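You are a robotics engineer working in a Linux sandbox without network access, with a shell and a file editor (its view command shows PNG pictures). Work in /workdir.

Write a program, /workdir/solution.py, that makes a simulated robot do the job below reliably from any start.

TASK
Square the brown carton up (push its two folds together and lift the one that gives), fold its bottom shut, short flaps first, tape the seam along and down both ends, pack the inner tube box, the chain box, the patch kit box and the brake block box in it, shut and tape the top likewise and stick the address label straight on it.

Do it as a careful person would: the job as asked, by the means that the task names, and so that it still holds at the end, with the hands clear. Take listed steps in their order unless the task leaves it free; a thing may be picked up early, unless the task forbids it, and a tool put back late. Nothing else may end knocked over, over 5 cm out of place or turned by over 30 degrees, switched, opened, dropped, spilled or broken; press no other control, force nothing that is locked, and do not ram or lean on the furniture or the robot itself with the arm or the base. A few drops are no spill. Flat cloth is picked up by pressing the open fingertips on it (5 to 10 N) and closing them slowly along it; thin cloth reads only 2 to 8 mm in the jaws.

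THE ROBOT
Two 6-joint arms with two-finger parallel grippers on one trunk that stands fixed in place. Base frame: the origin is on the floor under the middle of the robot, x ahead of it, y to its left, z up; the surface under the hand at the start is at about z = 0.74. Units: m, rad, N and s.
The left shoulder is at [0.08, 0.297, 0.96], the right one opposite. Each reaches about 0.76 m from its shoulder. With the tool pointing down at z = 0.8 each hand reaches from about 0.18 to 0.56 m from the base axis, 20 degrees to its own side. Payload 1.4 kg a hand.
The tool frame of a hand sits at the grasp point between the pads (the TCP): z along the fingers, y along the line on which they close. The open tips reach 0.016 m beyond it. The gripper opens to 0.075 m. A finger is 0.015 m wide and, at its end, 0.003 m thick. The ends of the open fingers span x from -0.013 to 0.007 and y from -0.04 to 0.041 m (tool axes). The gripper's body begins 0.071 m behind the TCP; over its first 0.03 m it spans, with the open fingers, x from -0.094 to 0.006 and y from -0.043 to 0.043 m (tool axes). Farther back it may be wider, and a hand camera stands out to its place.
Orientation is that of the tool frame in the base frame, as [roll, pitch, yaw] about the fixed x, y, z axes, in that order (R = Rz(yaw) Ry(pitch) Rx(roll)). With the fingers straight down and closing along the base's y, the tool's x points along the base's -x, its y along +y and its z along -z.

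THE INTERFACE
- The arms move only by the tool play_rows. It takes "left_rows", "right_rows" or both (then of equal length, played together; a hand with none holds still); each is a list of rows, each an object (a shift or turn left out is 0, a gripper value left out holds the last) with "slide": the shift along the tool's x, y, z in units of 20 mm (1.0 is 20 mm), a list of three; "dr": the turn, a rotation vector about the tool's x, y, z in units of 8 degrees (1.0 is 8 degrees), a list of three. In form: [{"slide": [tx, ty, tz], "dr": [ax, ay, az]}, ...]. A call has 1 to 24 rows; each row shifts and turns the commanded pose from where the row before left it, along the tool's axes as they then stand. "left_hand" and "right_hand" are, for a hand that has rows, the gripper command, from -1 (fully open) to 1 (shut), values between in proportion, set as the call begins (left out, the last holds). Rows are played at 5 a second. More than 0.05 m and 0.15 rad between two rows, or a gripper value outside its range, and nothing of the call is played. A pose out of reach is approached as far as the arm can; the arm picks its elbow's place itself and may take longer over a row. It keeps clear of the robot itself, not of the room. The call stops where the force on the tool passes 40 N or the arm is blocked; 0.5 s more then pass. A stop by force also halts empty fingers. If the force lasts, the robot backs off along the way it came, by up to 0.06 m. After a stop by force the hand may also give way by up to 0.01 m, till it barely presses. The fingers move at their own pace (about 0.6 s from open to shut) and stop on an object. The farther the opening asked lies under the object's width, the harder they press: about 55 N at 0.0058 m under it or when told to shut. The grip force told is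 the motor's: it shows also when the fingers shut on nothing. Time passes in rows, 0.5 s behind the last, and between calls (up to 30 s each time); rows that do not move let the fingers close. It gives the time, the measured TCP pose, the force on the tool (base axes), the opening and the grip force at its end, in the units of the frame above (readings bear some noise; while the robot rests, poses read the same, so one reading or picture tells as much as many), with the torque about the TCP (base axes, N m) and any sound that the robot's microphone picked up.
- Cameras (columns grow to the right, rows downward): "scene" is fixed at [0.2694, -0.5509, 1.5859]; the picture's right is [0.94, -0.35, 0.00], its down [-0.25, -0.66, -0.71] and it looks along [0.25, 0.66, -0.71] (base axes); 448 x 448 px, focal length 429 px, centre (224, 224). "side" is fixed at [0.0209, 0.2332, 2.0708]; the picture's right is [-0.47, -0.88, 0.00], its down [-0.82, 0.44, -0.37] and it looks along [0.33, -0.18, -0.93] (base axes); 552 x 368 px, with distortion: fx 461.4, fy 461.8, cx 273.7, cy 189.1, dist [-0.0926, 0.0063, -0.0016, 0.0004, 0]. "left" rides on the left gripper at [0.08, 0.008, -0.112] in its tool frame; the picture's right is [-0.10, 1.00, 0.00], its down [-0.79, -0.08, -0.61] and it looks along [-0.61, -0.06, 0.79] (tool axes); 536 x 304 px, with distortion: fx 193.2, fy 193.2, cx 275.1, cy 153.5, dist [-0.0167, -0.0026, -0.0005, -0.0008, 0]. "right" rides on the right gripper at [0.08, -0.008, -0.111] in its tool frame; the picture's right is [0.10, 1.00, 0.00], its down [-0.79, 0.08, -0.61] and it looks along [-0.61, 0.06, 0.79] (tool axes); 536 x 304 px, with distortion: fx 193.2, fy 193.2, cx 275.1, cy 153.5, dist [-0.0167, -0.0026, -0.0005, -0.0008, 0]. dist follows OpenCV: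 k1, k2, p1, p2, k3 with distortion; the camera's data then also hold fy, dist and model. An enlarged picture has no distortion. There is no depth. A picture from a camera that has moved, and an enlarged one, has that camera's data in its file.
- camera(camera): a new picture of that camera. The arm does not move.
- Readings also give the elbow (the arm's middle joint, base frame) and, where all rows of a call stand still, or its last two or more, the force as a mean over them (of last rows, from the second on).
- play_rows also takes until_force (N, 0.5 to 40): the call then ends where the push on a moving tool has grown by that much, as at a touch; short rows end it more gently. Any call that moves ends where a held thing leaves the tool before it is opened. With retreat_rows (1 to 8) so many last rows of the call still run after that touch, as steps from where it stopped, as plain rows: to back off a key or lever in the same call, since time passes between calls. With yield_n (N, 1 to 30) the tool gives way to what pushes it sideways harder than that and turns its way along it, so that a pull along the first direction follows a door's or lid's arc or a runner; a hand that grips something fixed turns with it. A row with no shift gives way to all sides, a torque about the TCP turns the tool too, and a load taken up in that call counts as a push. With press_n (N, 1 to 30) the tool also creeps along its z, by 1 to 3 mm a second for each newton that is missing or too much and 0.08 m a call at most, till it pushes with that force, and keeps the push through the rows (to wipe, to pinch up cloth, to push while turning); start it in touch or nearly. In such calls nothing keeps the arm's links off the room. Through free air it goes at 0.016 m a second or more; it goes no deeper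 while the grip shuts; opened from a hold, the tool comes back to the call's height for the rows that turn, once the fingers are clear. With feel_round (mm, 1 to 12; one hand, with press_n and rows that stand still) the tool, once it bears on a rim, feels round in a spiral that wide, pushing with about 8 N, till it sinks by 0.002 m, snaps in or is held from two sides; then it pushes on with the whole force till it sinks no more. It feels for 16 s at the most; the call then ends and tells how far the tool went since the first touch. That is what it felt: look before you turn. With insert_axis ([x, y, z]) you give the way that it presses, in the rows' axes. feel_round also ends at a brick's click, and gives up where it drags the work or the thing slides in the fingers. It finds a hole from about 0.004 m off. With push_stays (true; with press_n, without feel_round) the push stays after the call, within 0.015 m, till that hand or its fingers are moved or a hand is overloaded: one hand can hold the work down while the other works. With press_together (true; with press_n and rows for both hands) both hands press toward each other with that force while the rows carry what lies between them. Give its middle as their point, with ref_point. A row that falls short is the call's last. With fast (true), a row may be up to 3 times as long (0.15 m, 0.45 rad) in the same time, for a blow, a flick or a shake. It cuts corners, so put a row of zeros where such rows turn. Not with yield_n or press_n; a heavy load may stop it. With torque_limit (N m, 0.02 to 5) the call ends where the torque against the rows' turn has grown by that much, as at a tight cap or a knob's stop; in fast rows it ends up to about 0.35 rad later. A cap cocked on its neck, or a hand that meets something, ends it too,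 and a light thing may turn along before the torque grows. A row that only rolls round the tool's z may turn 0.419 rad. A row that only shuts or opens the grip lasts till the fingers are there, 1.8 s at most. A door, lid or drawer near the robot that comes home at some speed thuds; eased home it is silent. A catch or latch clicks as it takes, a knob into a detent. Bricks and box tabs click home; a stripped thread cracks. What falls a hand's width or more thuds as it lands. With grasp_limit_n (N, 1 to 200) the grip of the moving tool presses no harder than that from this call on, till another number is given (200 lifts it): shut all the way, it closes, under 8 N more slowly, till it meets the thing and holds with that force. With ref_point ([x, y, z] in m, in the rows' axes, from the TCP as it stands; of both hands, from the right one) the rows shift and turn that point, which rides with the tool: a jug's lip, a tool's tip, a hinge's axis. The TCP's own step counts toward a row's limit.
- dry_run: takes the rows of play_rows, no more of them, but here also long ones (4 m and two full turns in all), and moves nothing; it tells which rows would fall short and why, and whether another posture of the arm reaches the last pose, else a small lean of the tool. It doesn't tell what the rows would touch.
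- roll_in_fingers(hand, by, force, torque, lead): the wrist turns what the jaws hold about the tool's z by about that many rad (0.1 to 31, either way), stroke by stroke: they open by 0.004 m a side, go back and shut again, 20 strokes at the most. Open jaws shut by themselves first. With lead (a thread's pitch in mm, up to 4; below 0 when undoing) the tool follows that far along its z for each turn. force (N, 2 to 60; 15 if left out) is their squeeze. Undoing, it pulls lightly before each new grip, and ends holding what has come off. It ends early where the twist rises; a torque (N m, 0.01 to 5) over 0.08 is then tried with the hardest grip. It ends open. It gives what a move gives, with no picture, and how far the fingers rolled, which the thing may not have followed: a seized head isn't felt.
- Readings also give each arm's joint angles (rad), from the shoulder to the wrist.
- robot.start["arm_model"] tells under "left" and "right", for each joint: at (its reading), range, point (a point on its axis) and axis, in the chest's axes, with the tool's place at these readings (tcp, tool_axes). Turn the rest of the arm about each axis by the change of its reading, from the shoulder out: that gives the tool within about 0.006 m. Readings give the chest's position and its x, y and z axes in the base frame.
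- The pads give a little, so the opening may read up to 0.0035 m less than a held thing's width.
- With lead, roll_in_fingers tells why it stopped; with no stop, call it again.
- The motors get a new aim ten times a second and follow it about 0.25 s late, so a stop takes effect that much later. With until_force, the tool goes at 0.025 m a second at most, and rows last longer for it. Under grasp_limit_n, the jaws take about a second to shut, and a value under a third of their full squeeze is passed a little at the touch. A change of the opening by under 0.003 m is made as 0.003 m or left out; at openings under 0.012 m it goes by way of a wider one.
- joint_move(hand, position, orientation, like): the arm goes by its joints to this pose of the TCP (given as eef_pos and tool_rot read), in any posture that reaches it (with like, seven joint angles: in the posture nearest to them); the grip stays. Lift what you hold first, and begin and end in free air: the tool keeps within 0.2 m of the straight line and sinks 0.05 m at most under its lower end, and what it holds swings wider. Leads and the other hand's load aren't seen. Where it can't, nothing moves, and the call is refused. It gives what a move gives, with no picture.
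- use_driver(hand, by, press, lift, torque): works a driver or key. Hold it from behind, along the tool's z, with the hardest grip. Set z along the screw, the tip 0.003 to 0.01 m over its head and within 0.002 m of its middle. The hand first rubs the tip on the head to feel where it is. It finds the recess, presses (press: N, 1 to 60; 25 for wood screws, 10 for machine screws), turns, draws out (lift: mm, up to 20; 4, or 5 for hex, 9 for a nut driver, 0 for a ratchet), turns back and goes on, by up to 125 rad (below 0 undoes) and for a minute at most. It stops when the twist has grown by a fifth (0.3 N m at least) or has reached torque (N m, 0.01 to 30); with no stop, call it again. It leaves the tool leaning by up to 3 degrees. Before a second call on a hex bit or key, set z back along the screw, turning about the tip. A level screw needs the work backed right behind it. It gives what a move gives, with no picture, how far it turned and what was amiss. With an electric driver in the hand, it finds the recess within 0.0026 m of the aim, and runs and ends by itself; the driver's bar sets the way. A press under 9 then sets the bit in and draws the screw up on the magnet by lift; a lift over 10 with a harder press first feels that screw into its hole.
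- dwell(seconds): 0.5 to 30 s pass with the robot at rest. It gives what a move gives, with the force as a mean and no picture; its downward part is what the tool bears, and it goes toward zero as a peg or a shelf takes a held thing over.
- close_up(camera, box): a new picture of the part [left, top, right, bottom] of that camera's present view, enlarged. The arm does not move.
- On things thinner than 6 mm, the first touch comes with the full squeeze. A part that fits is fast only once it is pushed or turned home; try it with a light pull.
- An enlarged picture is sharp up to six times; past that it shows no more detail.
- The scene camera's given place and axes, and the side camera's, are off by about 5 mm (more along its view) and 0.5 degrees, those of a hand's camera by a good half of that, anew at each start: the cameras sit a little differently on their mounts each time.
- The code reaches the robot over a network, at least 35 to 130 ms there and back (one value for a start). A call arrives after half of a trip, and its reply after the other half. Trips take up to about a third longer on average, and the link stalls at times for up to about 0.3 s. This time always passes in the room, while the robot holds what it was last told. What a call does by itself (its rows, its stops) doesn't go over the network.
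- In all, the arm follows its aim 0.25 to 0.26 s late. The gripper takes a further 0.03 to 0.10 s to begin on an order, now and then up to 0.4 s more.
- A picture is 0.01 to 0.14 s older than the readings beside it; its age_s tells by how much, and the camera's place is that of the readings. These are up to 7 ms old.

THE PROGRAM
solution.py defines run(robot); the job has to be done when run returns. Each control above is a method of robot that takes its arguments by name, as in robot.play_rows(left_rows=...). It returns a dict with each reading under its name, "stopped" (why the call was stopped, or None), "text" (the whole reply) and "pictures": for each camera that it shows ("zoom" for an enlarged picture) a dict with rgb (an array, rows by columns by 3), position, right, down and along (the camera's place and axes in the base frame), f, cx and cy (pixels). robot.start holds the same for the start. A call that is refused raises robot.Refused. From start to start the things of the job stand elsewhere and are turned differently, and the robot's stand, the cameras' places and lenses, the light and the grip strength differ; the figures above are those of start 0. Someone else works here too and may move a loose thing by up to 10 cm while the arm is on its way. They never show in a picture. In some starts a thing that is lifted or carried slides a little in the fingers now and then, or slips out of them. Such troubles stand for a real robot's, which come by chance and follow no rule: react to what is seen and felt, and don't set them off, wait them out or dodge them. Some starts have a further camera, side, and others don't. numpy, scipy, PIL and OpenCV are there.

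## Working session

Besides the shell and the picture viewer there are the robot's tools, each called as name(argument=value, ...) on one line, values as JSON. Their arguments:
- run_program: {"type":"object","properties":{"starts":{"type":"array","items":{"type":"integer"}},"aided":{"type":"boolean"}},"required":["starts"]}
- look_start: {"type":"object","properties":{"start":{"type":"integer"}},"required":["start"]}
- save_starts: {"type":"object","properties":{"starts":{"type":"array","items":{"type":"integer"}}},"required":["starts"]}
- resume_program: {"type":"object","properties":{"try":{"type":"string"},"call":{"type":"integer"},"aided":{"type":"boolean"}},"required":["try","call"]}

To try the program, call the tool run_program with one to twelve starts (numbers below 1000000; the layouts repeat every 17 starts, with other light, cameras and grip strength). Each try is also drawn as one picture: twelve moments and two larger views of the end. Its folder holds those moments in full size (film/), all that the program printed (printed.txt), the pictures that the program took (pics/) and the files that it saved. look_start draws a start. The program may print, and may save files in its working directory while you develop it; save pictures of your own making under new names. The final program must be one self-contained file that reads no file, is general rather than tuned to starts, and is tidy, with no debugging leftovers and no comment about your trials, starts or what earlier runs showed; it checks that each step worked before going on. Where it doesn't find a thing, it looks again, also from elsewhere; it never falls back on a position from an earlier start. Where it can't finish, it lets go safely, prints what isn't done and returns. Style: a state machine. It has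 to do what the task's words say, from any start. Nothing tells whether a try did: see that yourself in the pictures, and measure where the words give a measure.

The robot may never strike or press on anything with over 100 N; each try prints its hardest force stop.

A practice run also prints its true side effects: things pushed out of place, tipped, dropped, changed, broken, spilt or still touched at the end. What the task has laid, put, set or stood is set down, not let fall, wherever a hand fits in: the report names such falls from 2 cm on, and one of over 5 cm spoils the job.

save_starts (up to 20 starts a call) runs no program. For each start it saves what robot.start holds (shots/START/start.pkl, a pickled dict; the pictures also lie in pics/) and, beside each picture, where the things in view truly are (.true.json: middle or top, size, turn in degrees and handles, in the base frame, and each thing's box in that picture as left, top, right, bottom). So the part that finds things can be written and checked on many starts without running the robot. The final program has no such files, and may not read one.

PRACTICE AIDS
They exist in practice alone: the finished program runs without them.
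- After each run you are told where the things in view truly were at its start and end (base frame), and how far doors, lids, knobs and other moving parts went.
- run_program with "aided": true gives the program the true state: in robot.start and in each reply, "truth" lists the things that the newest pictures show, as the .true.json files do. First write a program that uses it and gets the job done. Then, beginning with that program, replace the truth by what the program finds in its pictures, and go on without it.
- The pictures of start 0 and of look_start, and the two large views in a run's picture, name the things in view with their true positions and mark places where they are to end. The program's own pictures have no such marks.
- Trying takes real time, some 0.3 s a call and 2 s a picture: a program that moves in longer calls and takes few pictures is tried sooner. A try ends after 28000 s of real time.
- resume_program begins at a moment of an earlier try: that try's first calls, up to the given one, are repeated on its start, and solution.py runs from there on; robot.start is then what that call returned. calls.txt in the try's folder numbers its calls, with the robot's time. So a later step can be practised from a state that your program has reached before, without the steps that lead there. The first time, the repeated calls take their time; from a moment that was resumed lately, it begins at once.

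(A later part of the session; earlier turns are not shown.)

View /workdir/view/a.png

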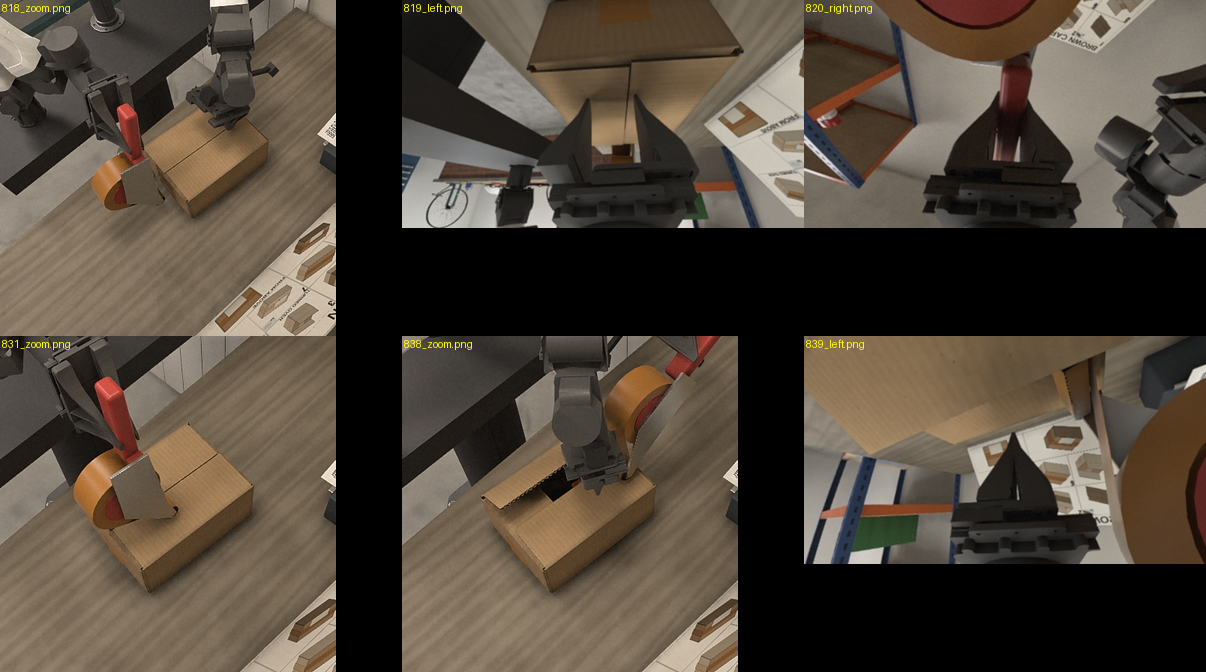

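```bash
cd /workdir; wc -l src/*.py; ls runs | tail -8; ls tools exp
```

```text
    84 src/00_head.py
   169 src/10_arm.py
   218 src/20_things.py
   178 src/30_plan.py
   508 src/35_holds.py
   168 src/40_motion.py
   206 src/50_vision.py
   320 src/55_eyes.py
   721 src/60_steps.py
  2572 total
104_start105
104_start106
104_start107
105_start105
106_start105
107_start104
107_start106
107_start107
exp:
aid.py
base0.py
base1.py
calfit.py
calfit2.py
dev.py
drive.py
e1.py
e10.py
e11.py
e12.py
e13.py
e14.py
e15.py
e16.py
e17.py
e18.py
e19.py
e2.py
e20.py
e21.py
e22.py
e23.py
e24.py
e25.py
e26.py
e27.py
e28.py
e29.py
e3.py
e30.py
e31.py
e32.py
e33.py
e34.py
e35.py
e36.py
e37.py
e38.py
e39.py
e4.py
e40.py
e41.py
e5.py
e50.py
e51.py
e52.py
e53.py
e6.py
e7.py
e8.py
e9.py
ev.py
gunrect.py
lab.py
lay.py
layouts.json
lib1.py
lib2.py
map.py
rec.py
replay.py
see.py
why.py

tools:
ed.py
f.sh
job.sh
last.sh
mk.sh
mock.py
mockall.sh
mont.py
pics.py
res.sh
sum.py
```

```bash
cd /workdir; cat src/60_steps.py
```

```text
# ---------------------------------------------------------------- the job

Held = namedtuple('Held', 'name hold home')
FOLD_RISES = (0, 0.0015, -0.001, 0.0025, -0.002)    # heights at which the right fold is tried, from its middle
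CREEP = 0.02    # how far the flat carton goes to the left as it is opened
TRIES = 9       # how often a state may come round without the job getting on


def grip_for(name):
    """How hard a thing is gripped, in N."""
    return 15 if name in SLOTS else 200


class Job:
    """The state machine. Each state is a method that does one step, checks it, and gives the next state."""

    def __init__(self, robot):
        self.hands = Hands(robot)
        self.left, self.right = self.hands.arms
        self.world = World()
        self.eyes = Eyes(self.hands, self.world)
        self.held = {}              # by arm
        self.gun_home = None        # where the gun lay before it was taken
        self.intended = []          # the pose that the carton is being carried to
        self.rises = cycle(FOLD_RISES)
        self.seam = None            # the aim with which the left hand holds the long flaps down
        self.passes = Counter()     # how often each end has been gone over with the gun
        self.first = None           # the long flap that is to be folded first
        self.taped = set()
        self.unpacked = list(SLOTS)
        self.label_spot = None      # where on the lid the label was laid
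        self.labelled = False

    def run(self):
        state, visits = self.survey, Counter()
        while state:
            key = state, len(self.taped), len(self.unpacked)
            visits[key] += 1
            state = self.attempt(state if visits[key] <= TRIES else self.finish)

    def attempt(self, state):
        try:
            return state()
        except Trouble as trouble:
            print(f'{state.__name__}: {trouble}')
            with_seam_held = state in (self.tape, self.retrieve_gun) and self.seam
            return self.retrieve_gun if with_seam_held and isinstance(trouble, Slip) else self.take_stock

    def survey(self):
        self.eyes.survey()
        return self.lay_gun_ready

    def take_stock(self):
        """After trouble: let go, look at everything anew, and tell from that which step is due."""
        world, eyes = self.world, self.eyes
        if not eyes.surveyed:
            return self.survey
        self.seam = None
        self.let_go(self.hands.arms, keep='label')
        pictures = eyes.look_round(world.carton.centre, world.everything(), 2)
        eyes.seek('carton', [world.carton, *self.intended, sprung_back(world.carton)], pictures)
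        self.intended = []
        for name in [name for name in ('gun', *SLOTS) if name in world.things]:
            if world.carton.holds(eyes.seek(name, [world.things[name]], pictures, TUMBLED)) and name in SLOTS:
                self.note_packed(name)
        if TOP not in self.taped and not self.gun_is_ready():
            return self.lay_gun_ready
        return self.step_due()

    def step_due(self):
        carton, end = self.world.carton, self.end_in_work()
        if not carton.upper_end():
            return self.stand_up if carton.corner > 68 else self.square_up if carton.corner > 12 else self.open_up
        if carton.upper_end() != end:
            return self.lay_on_side
        if self.held:
            within_reach = laying_plan(self.world, self.hands.arms, carton, self.held[self.left].hold)[1] < TIGHT
            return self.lay_label if within_reach else self.draw_carton
        if end not in self.taped and carton.is_shut():
            return self.check_tape
        loose = not self.taped and max(carton.flaps.values()) < 35
        if loose and abs(carton.corner - 90) > 10 or not self.workable(carton):
            return self.true_up if loose else self.stand_up
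        if end == TOP and self.unpacked:
            return self.pack
        if end not in self.taped:
            return self.fold_long_flaps if min(carton.flaps[side, end] for side in SHORT_SIDES) > 78 else self.fold_short_flaps
        return self.return_gun if self.gun_home else self.press_label if self.label_spot else self.take_label

    def finish(self):
        try:
            self.let_go(self.hands.arms)
        except Trouble as trouble:
            print(f'letting go: {trouble}')
        undone = [f'shutting and taping the {name}' for end, name in ((BOTTOM, 'bottom'), (TOP, 'top')) if end not in self.taped]
        undone += [f'packing the {name}' for name in self.unpacked]
        undone += ['putting the tape gun back'] * bool(self.gun_home) + ['sticking the label on'] * (not self.labelled)
        print('Not done: ' + ', '.join(undone) if undone else 'Done.')

    # ---- what the states share

    def end_in_work(self):
        return TOP if BOTTOM in self.taped else BOTTOM

    def workable(self, carton, limit=TIGHT):
        boxes = self.unpacked if carton.upper_end() == TOP else []
        return can_work(self.world, self.hands.arms, carton, boxes, TOP in self.taped, limit)

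    def approach(self, name, plan, opening):
        """Bring hands to the first of their planned aims; give the rest, fitted to a last look at the thing."""
        thing = self.world.things[name]
        for _ in range(4):
            paths = plan(thing)
            for arm, path in paths.items():
                self.hands.travel(arm, path[0], self.world.everything(), opening)
            self.hands.settle(*paths)
            before, thing = thing, self.eyes.find(name)
            if apart(before, thing) < 0.012:
                return [[carried(aim, before, thing) for aim in path] for path in paths.values()]
        raise Trouble(f'the {name} does not stay where it was seen')

    def stand_back(self, *arms):
        """Take hands up and out of the way; one that the other bars goes after it."""
        for arm in arms[:-1]:
            with suppress(Trouble):
                self.hands.travel(arm, arm.raised(), self.world.everything())
        for arm in arms[::-1]:
            self.hands.travel(arm, arm.raised(), self.world.everything())

    def note_held(self, arm, name, hold, home):
        self.held[arm] = Held(name, hold, home)
        arm.load(hold, *load_of(name, home))

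    def note_gripped(self, arm, name, at):
        thing = self.world.things.pop(name)
        self.note_held(arm, name, carried(arm.measured(at), thing, ORIGIN), thing)

    def check_hold(self, arm):
        """The hold that a hand now has on its thing, which may have slid in the fingers."""
        name, hold, home = self.held[arm]
        arm.unload()
        self.note_held(arm, name, self.eyes.find_held(arm, name, hold, home), home)
        return self.held[arm].hold

    def release(self, arm, way, play):
        """Take the held thing along a way and down till it rests, open the jaws by some play, and come back."""
        hands = self.hands
        for aim in way:
            hands.move({arm: aim}, step=0.015)
            hands.settle(arm)
        depth = hands.feel_ahead(arm, -UP, 1.2 * FEEL_FROM, FEEL_FROM / 5)
        arm.unload()
        hands.move({arm: shifted(way[-1], -depth * UP, -1.5 * UP)}, step=0.005)
        hands.grip(arm, min(OPEN, hands.width(arm) + play))
        del self.held[arm]
        hands.move({arm: way[::-1]}, step=0.015)

    def put_down(self, arm, goal, height=0.07):
        """Lay the held thing on the table, coming down from this height."""
        hands, world, (name, hold, _) = self.hands, self.world, self.held[arm]
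        hands.travel(arm, shifted(placed(hold, goal), height * UP), world.everything())
        aim = placed(self.check_hold(arm), goal)
        way = [shifted(aim, above * UP) for above in (height, FEEL_FROM)]
        self.release(arm, best_of([(way, way_cost(arm, way, world.all_but()))], f'put the {name} down'), 0.024)
        world.things[name] = goal
        hands.move({arm: shifted(aim, 0.08 * UP)})
        return self.eyes.find(name)

    def let_go(self, arms, keep=None):
        """Draw hands off whatever they touch, lay down what they hold, and raise them."""
        hands, world = self.hands, self.world
        for arm, (name, hold, home) in list(self.held.items()):
            if name != 'label' and hands.grip(arm, 0, grip_for(name)) < 0.012:
                fallen = pose_held(arm, hold, home)
                world.things[name] = home._replace(centre=vec(*fallen.centre[:2], home.centre[2]),
                                                   axes=turn(UP, bearing(fallen.axes[:, 0])))
                arm.unload()
                del self.held[arm]
        for arm in arms:
            if arm not in self.held and arm.opening < hands.width(arm) - 0.001:
                hands.grip(arm, min(OPEN, hands.width(arm) + 0.018))
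        for arm in arms:
            with suppress(Trouble):
                hands.draw_back(arm, world.carton.centre if world.things else WORKSPACE, world.everything())
        self.stand_back(*[arm for arm in arms if arm not in self.held])
        for arm, (name, hold, home) in list(self.held.items()):
            if name != 'label':
                self.put_down(arm, free_place(world, arm, name, hold, home))
            elif name != keep:
                hands.travel(arm, label_aim(home, hold, *LABEL_DOWN[0]), world.everything())
                self.release(arm, [label_aim(home, hold, *place) for place in LABEL_DOWN[:-1]], 0.008)
            self.stand_back(arm)

    # ---- the gun

    def take_gun(self, holds, costs):
        """Grip the gun by the best of some holds, given what each costs in the work that follows."""
        def plan(gun):
            aim = placed(best_of(zip(holds, costs + gun_costs(self.world, self.right, gun, holds)), 'take the gun'), gun)
            return {self.right: [shifted(aim, 0.07 * UP), aim]}

        way, = self.approach('gun', plan, GUN_JAWS)
        self.hands.move({self.right: way}, step=0.015)
        self.hands.settle(self.right)
        if not 0.017 < self.hands.grip(self.right, 0) < 0.027:
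            raise Trouble('the jaws missed the handle of the gun')
        self.gun_home = self.gun_home or self.world.things['gun']
        self.note_gripped(self.right, 'gun', ZERO)

    def move_gun(self, goal):
        """Lift the gun a little and lay it down nearby; tell how far from its goal it comes to lie."""
        self.take_gun(GUN_HOLDS, np.arange(len(GUN_HOLDS)) / 4 + gun_costs(self.world, self.right, goal, GUN_HOLDS))
        self.hands.move({self.right: shifted(self.right.aim, 0.03 * UP)}, step=0.012)
        return apart(self.put_down(self.right, goal, 0.03), goal)

    def gun_is_ready(self):
        gun = self.world.things['gun']
        return (self.gun_home and (gun.centre + gun.axes @ ROLL)[1] < -0.42
                and np.median(gun_costs(self.world, self.right, gun, TAPING_HOLDS)) < 10)

    def lay_gun_ready(self):
        if self.move_gun(gun_aside(self.world, self.right, self.world.things['gun'])) > 0.04:
            raise Trouble('the gun does not lie where it was laid')
        return self.step_due()

    def retrieve_gun(self):
        """Get the gun ready to be gripped anew, while the left hand goes on holding the seam."""
        self.hands.move({self.left: self.seam}, step=0.008)
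        self.let_go([self.right])
        gun = self.world.things['gun']
        gun = self.eyes.seek('gun', [gun], self.eyes.look_round(gun.centre, self.world.everything(), 2), TUMBLED)
        if not self.gun_is_ready():
            self.move_gun(gun_aside(self.world, self.right, gun))
        return self.tape

    def return_gun(self):
        if self.move_gun(self.gun_home) > 0.03:
            raise Trouble('the gun is not back in its place')
        self.gun_home = None
        return self.take_label

    # ---- squaring up

    def slide_flat(self):
        """Press the carton flat and slide it, if need be, to where both hands get at its folds; tell if it fell short."""
        world, arms, carton = self.world, self.hands.arms, self.world.carton
        options = []
        for ahead, left, part in zip(*grid(np.arange(-0.12, 0.13, 0.03), np.arange(-0.18, 0.1, 0.03), (0, 0.5, 1))):
            pose = carton.changed(carton.centre + vec(ahead, left, 0),
                                  turn(UP, part * (90 - bearing(carton.along()))) @ carton.axes)
            way = apart(pose, carton)
            options.append((pose, 400 * (pose.centre[0] - WORK_SPOT[0]) ** 2 + 10 * way + 2 * (way > 0.003)))

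        def rate(pose):
            cost = fold_spot(world, arms, opened(pose, 2), CREEP)[1]
            return pose, cost + (cost < UNFIT and squaring_plan(world, arms, opened(slid_along(pose, CREEP), 28))[1] / 2)

        goal = best_of([search(options, rate, 3, None)], 'reach the folds')
        if apart(goal, carton) <= 0.003:
            return False

        def plan(lying):
            flat, rise = opened(lying, 2), WIDTH * np.sin(lying.corner * DEG)
            return {arm: best_of([drag_plan(arm, flat.centre + 0.13 * arm.side * flat.along() + 0.005 * UP, flat, opened(goal, 2),
                                            world.clutter(), 5, rise * (0.75 - arm.side / 4))], 'slide the carton') for arm in arms}

        self.hands.move(dict(zip(arms, self.approach('carton', plan, 0))), step=0.012)
        return apart(self.eyes.find('carton', goal), goal) > 0.005

    def squeeze_folds(self):
        """Feel for the two folds, push them together and lift the right one; tell whether the carton opened."""
        hands, world, left, right = self.hands, self.world, self.left, self.right
        spot, backs, heights = None, dict.fromkeys(hands.arms, 0.012), dict.fromkeys(hands.arms, 0)

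        def plan(flat):
            nonlocal spot
            spot = best_of([fold_spot(world, hands.arms, flat)], 'reach the folds')
            return {arm: [fold_aim(arm, flat, spot, 2, 0, backs[arm], 0.03)] for arm in hands.arms}

        def on_fold(arm, corner, squeeze, back=0.0, above=0.0):
            aim = fold_aim(arm, carton, spot, corner, squeeze, backs[arm] + back, heights[arm] + above)
            return aim._replace(force=aim.force - 3 * UP * (arm is left and not above))

        def on_folds(*moments):
            return {arm: [on_fold(arm, *moment) for moment in moments] for arm in hands.arms}

        self.approach('carton', plan, 0)
        carton = world.carton
        heights = hands.feel_table({arm: on_fold(arm, 0, 0) for arm in hands.arms})
        heights[right] += next(self.rises)
        hands.move({left: on_fold(left, 2, 0), right: on_fold(right, 2, 0, -0.008, 0.001)}, step=0.005)
        hands.settle(right, within=0.001)
        backs[right] -= 0.008 + hands.feel_ahead(right, carton.along(), 0.04, 0.002)
        if backs[right] < -0.032:
            raise Trouble('the fingertips did not meet the folds')
        hands.move({right: on_fold(right, 2, 0, 0.002)})
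        hands.settle(right, within=0.0007, tries=4)
        hands.move(on_folds((2, 0, -0.001), (2, 3), (2, 19)), step=0.006)
< truncated lines 299-441 >
...nch(self, arm, plan):
        """Take a long flap between the jaws; give the aims that bend it and draw off it."""
        others = self.hands.spheres_of_other(arm)
        way, = self.approach('carton', lambda carton: {arm: best_of([plan(carton, others)], 'bend a flap')}, 0.034)
        self.hands.move({arm: way[:2]}, step=0.012)
        if self.hands.grip(arm, 0) < 0.0012:
            raise Trouble('the jaws missed a flap')
        return way[2:]

    def fold_long_flaps(self):
        """Bend the long flaps in; the right jaws bend the first over the held short ones, and keep hold of it."""
        hands, world, left, right = self.hands, self.world, self.left, self.right
        first, second, end = self.first, 4 - self.first, world.carton.upper_end()
        way = self.pinch(right, lambda carton, others: bend_plan(
            world, right, carton, first, [*np.linspace(carton.flaps[first, end], 55, 5), FIRST_BEND], others, 0))
        hands.move({right: way[:-2]}, step=0.008)
        if left.aim.force.any():
            hands.move({left: shifted(left.aim, 0.1 * UP + 0.01 * world.carton.wall(second).axes[:, 0])})
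        hands.move({right: way[-1]}, step=0.008)
        self.eyes.find('carton', world.carton.bent([first], FIRST_BEND).bent(SHORT_SIDES, 88))
        way = self.pinch(left, lambda carton, others: second_bend_plan(world, left, carton, second, others))
        hands.move({left: way[:-1]}, step=0.008)
        hands.grip(left, 0.025)
        hands.move({left: way[-1]})
        self.eyes.find('carton', world.carton.bent([second], 30))
        return self.hold_seam

    def hold_seam(self):
        """Press both long flaps down with the left jaws, which take the first one over from the right."""
        hands, world, left, right = self.hands, self.world, self.left, self.right
        carton = world.carton
        taping = swept(with_gun(right, TAPING_HOLDS[3]), [roller_aim(TAPING_HOLDS[3], carton.lid(), *TAPE_OVER[-1])])
        way, openings = best_of([seam_plan(world, left, carton, hands.spheres_of_other(left), taping)], 'hold the seam')
        hands.travel(left, way[0], world.everything(), openings[0])
        hands.settle(left)
        for i, (aim, opening) in enumerate(zip(way[1:], openings[1:])):
            if i == 4 and not carton.is_shut():
                hands.grip(right, 0.022)
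                edge = LENGTH / 2 + (right.aim.point - carton.centre) @ carton.along()
                hands.move({right: shifted(right.aim, -(edge + 0.055) * carton.along())}, step=0.01)
            hands.move({left: aim}, step=0.008, grip={left: opening})
        shortfall = (left.measured(left.aim.at).point - left.aim.point)[2]
        if shortfall > 0.01 or not self.eyes.find('carton', carton.bent(range(4), 90)).is_shut():
            raise Trouble('the long flaps did not go down')
        self.seam = left.aim
        return self.tape

    def rolling(self, *places):
        """The aims that put the gun's roller at places on the carton."""
        return [roller_aim(self.held[self.right].hold, self.world.carton.lid(), *place) for place in places]

    def roll(self, places, shift=ZERO):
        """Take the roller through places, shifted in the lid's frame; give where in that frame it has come to."""
        lid, right = self.world.carton.lid(), self.right
        self.hands.move({right: [shifted(aim, lid.axes @ shift, aim.force) for aim in self.rolling(*places)]}, step=0.007)
        return (right.measured(right.aim.at).point - lid.centre) @ lid.axes

    def taping_slope(self):
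        return best_of([taping_plan(self.world, *self.hands.arms, self.world.carton.lid(), [self.held[self.right].hold])],
                       'tape the seam')[1]

    def tape(self):
        """Take the gun, and roll the tape up the right end wall and along half of the seam."""
        hands, world, left, right = self.hands, self.world, self.left, self.right
        costs = vec(*[taping_plan(world, left, right, world.carton.lid(), [hold])[1] for hold in TAPING_HOLDS])
        self.take_gun(TAPING_HOLDS, costs + 0.1 * np.minimum(maximum_filter1d(costs, 3), TIGHT))    # the hold may come out askew
        gripped = self.held[right].hold
        hands.move({right: shifted(right.aim, 0.08 * UP)}, step=0.015)
        self.approach('carton', lambda carton: {right: self.rolling(TAPE_BEFORE)}, None)
        if norm(rotation_vector(gripped.axes.T @ self.check_hold(right).axes)) > 6 * DEG:
            raise Slip('the gun has turned in the fingers')
        self.taping_slope()
        hands.move({right: self.rolling(TAPE_BEFORE)})
        hands.settle(right)
        wall = self.roll(TAPE_UP)[0]
        if abs(wall + WALL_RUN) > 0.015:
            raise Trouble('the roller did not meet the end wall')
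        if not any(self.roll([place])[0] > wall + 0.016 for place in TAPE_CLIMB) or self.roll(TAPE_OVER)[0] < -0.04:
            raise Trouble('the roller did not get over the edge')
        return self.tape_far_end

    def tape_far_end(self):
        """Roll on along the seam and down the left end wall, where the left hand braces the carton, and tear the tape off."""
        hands, world, left, right = self.hands, self.world, self.left, self.right
        carton, slope, self.seam = world.carton, self.taping_slope(), None
        hands.move({left: [shifted(left.aim, ZERO), shifted(left.aim, 0.03 * UP + 0.05 * carton.along())]}, step=0.012)
        self.stand_back(left)
        seen = self.eyes.find('carton')
        if apart(seen, carton) > 0.02 or not seen.is_shut():
            raise Trouble('the carton did not stay shut and in its place')
        felt = np.clip(self.roll(tape_along(slope))[2] - ROLLER_RADIUS + 0.003, -0.008, 0.008) * UP
        (over, brace), = self.approach('carton', lambda carton: {left: best_of([brace_plan(
            world, left, carton.lid(), swept(right, self.rolling(*tape_round(slope), *tape_down(slope))))], 'brace the carton')}, 0)
        hands.move({left: [shifted(brace, ZERO), brace]}, step=0.006)
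        self.roll(tape_round(slope)[:2], felt)
        if all(self.roll(tape_round(slope, beyond)[2:], felt)[2] > felt[2] - 0.007 for beyond in (0.008, 0.016, 0.026)):
            raise Trouble('the roller did not get over the edge')
        if self.roll(tape_down(slope), felt)[2] > felt[2] - 0.03:
            raise Trouble('the roller did not get down the end wall')
        self.passes[carton.upper_end()] += 1
        hands.move({left: [shifted(brace, ZERO), over]}, step=0.01)
        self.stand_back(left)
        hands.move({right: self.rolling(*TAPE_OFF)}, step=0.015)
        self.put_down(right, self.held[right].home)
        return self.check_tape

    def check_tape(self):
        """See that the flaps stay down by themselves, and that the tape runs down both end walls; else go over it again."""
        world, eyes = self.world, self.eyes
        self.stand_back(*self.hands.arms)
        carton = eyes.find('carton')
        if not (carton.is_shut() and eyes.tape_shows()):
            carton = eyes.seek('carton', [carton, sprung_back(carton)], eyes.look_round(carton.centre, world.everything(), 2))
            if not carton.is_shut():
                raise Trouble('the tape does not hold the flaps')
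            if self.passes[carton.upper_end()] < 3:
                return self.hold_seam if self.workable(carton) else self.stand_up
        self.taped.add(carton.upper_end())
        world.things['carton'] = carton.bent(range(4), 90).changed(corner=90)
        return self.return_gun if TOP in self.taped else self.lay_on_side

    # ---- packing

    def note_packed(self, name):
        del self.world.things[name]
        self.unpacked.remove(name)

    def take_box(self, name):
        """Grip a box and lift it; give the arm, and the place on the table that the box goes to, if any."""
        hands, world, half = self.hands, self.world, self.world.things[name].half
        arm = place = None

        def plan(box):
            nonlocal arm, place
            arm, hold, place = best_of([pack_plan(world, hands.arms, name)], f'pack the {name}')
            self.stand_back(hands.other(arm))
            return {arm: [shifted(placed(hold, box), 0.05 * UP), placed(hold, box)]}

        way, = self.approach(name, plan, jaws_for(world.things[name]))
        hands.move({arm: way}, step=0.012)
        hands.settle(arm)
        if abs(hands.grip(arm, 0, grip_for(name)) - 2 * half[1]) > 0.006:
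            raise Trouble(f'the jaws missed the {name}')
        self.note_gripped(arm, name, TIP)
        hands.move({arm: shifted(arm.aim, 0.05 * UP)}, step=0.015)
        return arm, place

    def fetch_box(self):
        """Draw the next box out from where the jaws cannot get at it."""
        name, goal = self.unpacked[0], None

        def plan(box):
            nonlocal goal
            way, goal = best_of([fetch_plan(self.world, self.left, name)], f'fetch the {name}')
            return {self.left: way}

        self.stand_back(self.right)
        way, = self.approach(name, plan, 0)
        self.hands.move({self.left: way}, step=0.008)
        if apart(self.world.things[name], self.eyes.find(name, goal)) < 0.015:
            raise Trouble(f'the {name} did not come along')
        return self.pack

    def pack(self):
        """Lay the next box in the carton, or else where the hand that packs it can get at it."""
        world, name = self.world, self.unpacked[0]
        if pack_plan(world, self.hands.arms, name)[1] >= TIGHT:
            return self.fetch_box if self.workable(world.carton) else self.stand_up
        arm, place = self.take_box(name)
        if place:
            self.put_down(arm, place)
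            return self.pack

        def slot():
            way_round = turn(UP, 180 * (self.held[arm].hold.axes[0, 0] * arm.side < 0))
            return moved(SLOTS[name]._replace(axes=way_round), ORIGIN, world.carton.floor())

        def plan(carton):
            hold = self.held[arm].hold
            way = way_in(arm, placed(hold, slot()), carton.floor())
            return {arm: best_of([(way, slot_costs(world, arm, carton, name, stack([hold]), 0.004)[0])], f'pack the {name}')}

        self.approach('carton', plan, None)
        self.check_hold(arm)
        goal = slot()
        self.release(arm, plan(world.carton)[arm][:-1], 0.011)
        world.things[name] = goal
        if not self.eyes.find('carton').holds(self.eyes.find(name)):
            raise Trouble(f'the {name} is not in the carton')
        self.note_packed(name)
        self.stand_back(arm)
        return self.pack if self.unpacked else self.fold_short_flaps

    # ---- the label

    def take_label(self):
        """Pinch the end of the label that stands out of the feeder, and draw the label off."""
        hands, world, left, hold = self.hands, self.world, self.left, None

        def plan(label):
            nonlocal hold
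            hold, way = best_of([peeling_plan(world, hands.arms, world.carton)], 'take the label')
            return {left: way}

        def pinched(aim):
            hands.move({left: aim}, grip={left: 0.014}, rest=2)
            with suppress(Trouble):     # the first touch on so thin a thing may trip the force stop
                hands.grip(left, 0)
            return hands.grip(left, 0) < 0.001

        self.stand_back(self.right)
        if not self.workable(self.eyes.find('carton')):
            return self.stand_up
        way, = self.approach('label', plan, 0.025)
        hands.move({left: way[:2]}, step=0.008)
        hands.settle(left)
        if not any(pinched(shifted(way[1], -back * world.things['label'].axes[:, 0])) for back in (0, 0.004, 0.008)):
            raise Trouble('the jaws caught the lip of the feeder')
        self.note_held(left, 'label', hold, world.things.pop('label'))
        hands.move({left: way[2]}, step=0.006)
        home = self.held[left].home
        if self.eyes.sight('label', [home], self.eyes.glance(home.centre, 0.12), ZERO).trusted():
            world.things['label'] = self.held.pop(left).home
            left.unload()
            raise Trouble('the label stayed in the feeder')
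        return self.lay_label

    def draw_carton(self):
        """With the label in the left hand, draw the carton by its lid to where the label can be laid."""
        hands, world, hold = self.hands, self.world, self.held[self.left].hold
        poses = [world.carton.at(vec(x, y), world.carton.course()) for x, y in
                 zip(*grid(np.arange(0.28, 0.52, 0.03), np.arange(-0.24, 0.1, 0.04)))]
        goal = best_of([(pose, laying_plan(world, hands.arms, pose, hold)[1] + UNFIT * (not world.has_room_for(pose)))
                        for pose in poses], 'lay the label')
        way, = self.approach('carton', lambda carton: {self.right: best_of(
            [drag_plan(self.right, carton.lid().centre, carton, goal, world.clutter(), 10)], 'draw the carton')}, 0)
        hands.move({self.right: way}, step=0.008)
        self.eyes.find('carton', goal)
        self.stand_back(self.right)
        return self.lay_label

    def lay_label(self):
        """Lay the label on the lid, hanging end first, and let go of it while the other hand holds that end down."""
        hands, world, left, right = self.hands, self.world, self.left, self.right
        way, = self.approach('carton', lambda carton: {left: best_of(
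            [laying_plan(world, hands.arms, carton, self.held[left].hold)], 'lay the label')}, None)
        hands.move({left: way[:1]})
        hands.settle(left)
        hands.move({left: way[1:5]}, step=0.005)
        left.unload()
        dab = best_of([dab_plan(world, right, label_place(world.carton), 0.035, hands.spheres_of_other(right))], 'press the label')
        hands.travel(right, dab[0], world.everything(), 0)
        hands.settle(right)
        hands.move({right: dab[1:3]}, step=0.006)
        hands.move({left: way[5]}, grip={left: 0.008}, rest=2)
        del self.held[left]
        self.label_spot = moved(label_place(world.carton), world.carton.lid(), ORIGIN)
        hands.move({left: way[6]}, step=0.006)
        hands.move({left: way[7]})
        hands.move({right: dab[3:]}, step=0.01)
        return self.press_label

    def press_label(self):
        """Press the label on from end to end, and see that it lies straight."""
        hands, world, right = self.hands, self.world, self.right

        def label():
            return moved(self.label_spot, ORIGIN, world.carton.lid())

        self.stand_back(self.left)
        for along in (0.038, 0, -0.038):
            way, = self.approach('carton', lambda carton: {right: best_of([dab_plan(world, right, label(), along)], 'press the label')}, 0)
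            hands.move({right: way}, step=0.008)
        seen = self.eyes.find('label', label())
        del world.things['label']
        self.labelled = abs(wrap(bearing(seen.axes[:, 0]) - world.carton.course(), 180)) < 8
        return self.finish


def run(robot):
    Job(robot).run()
```

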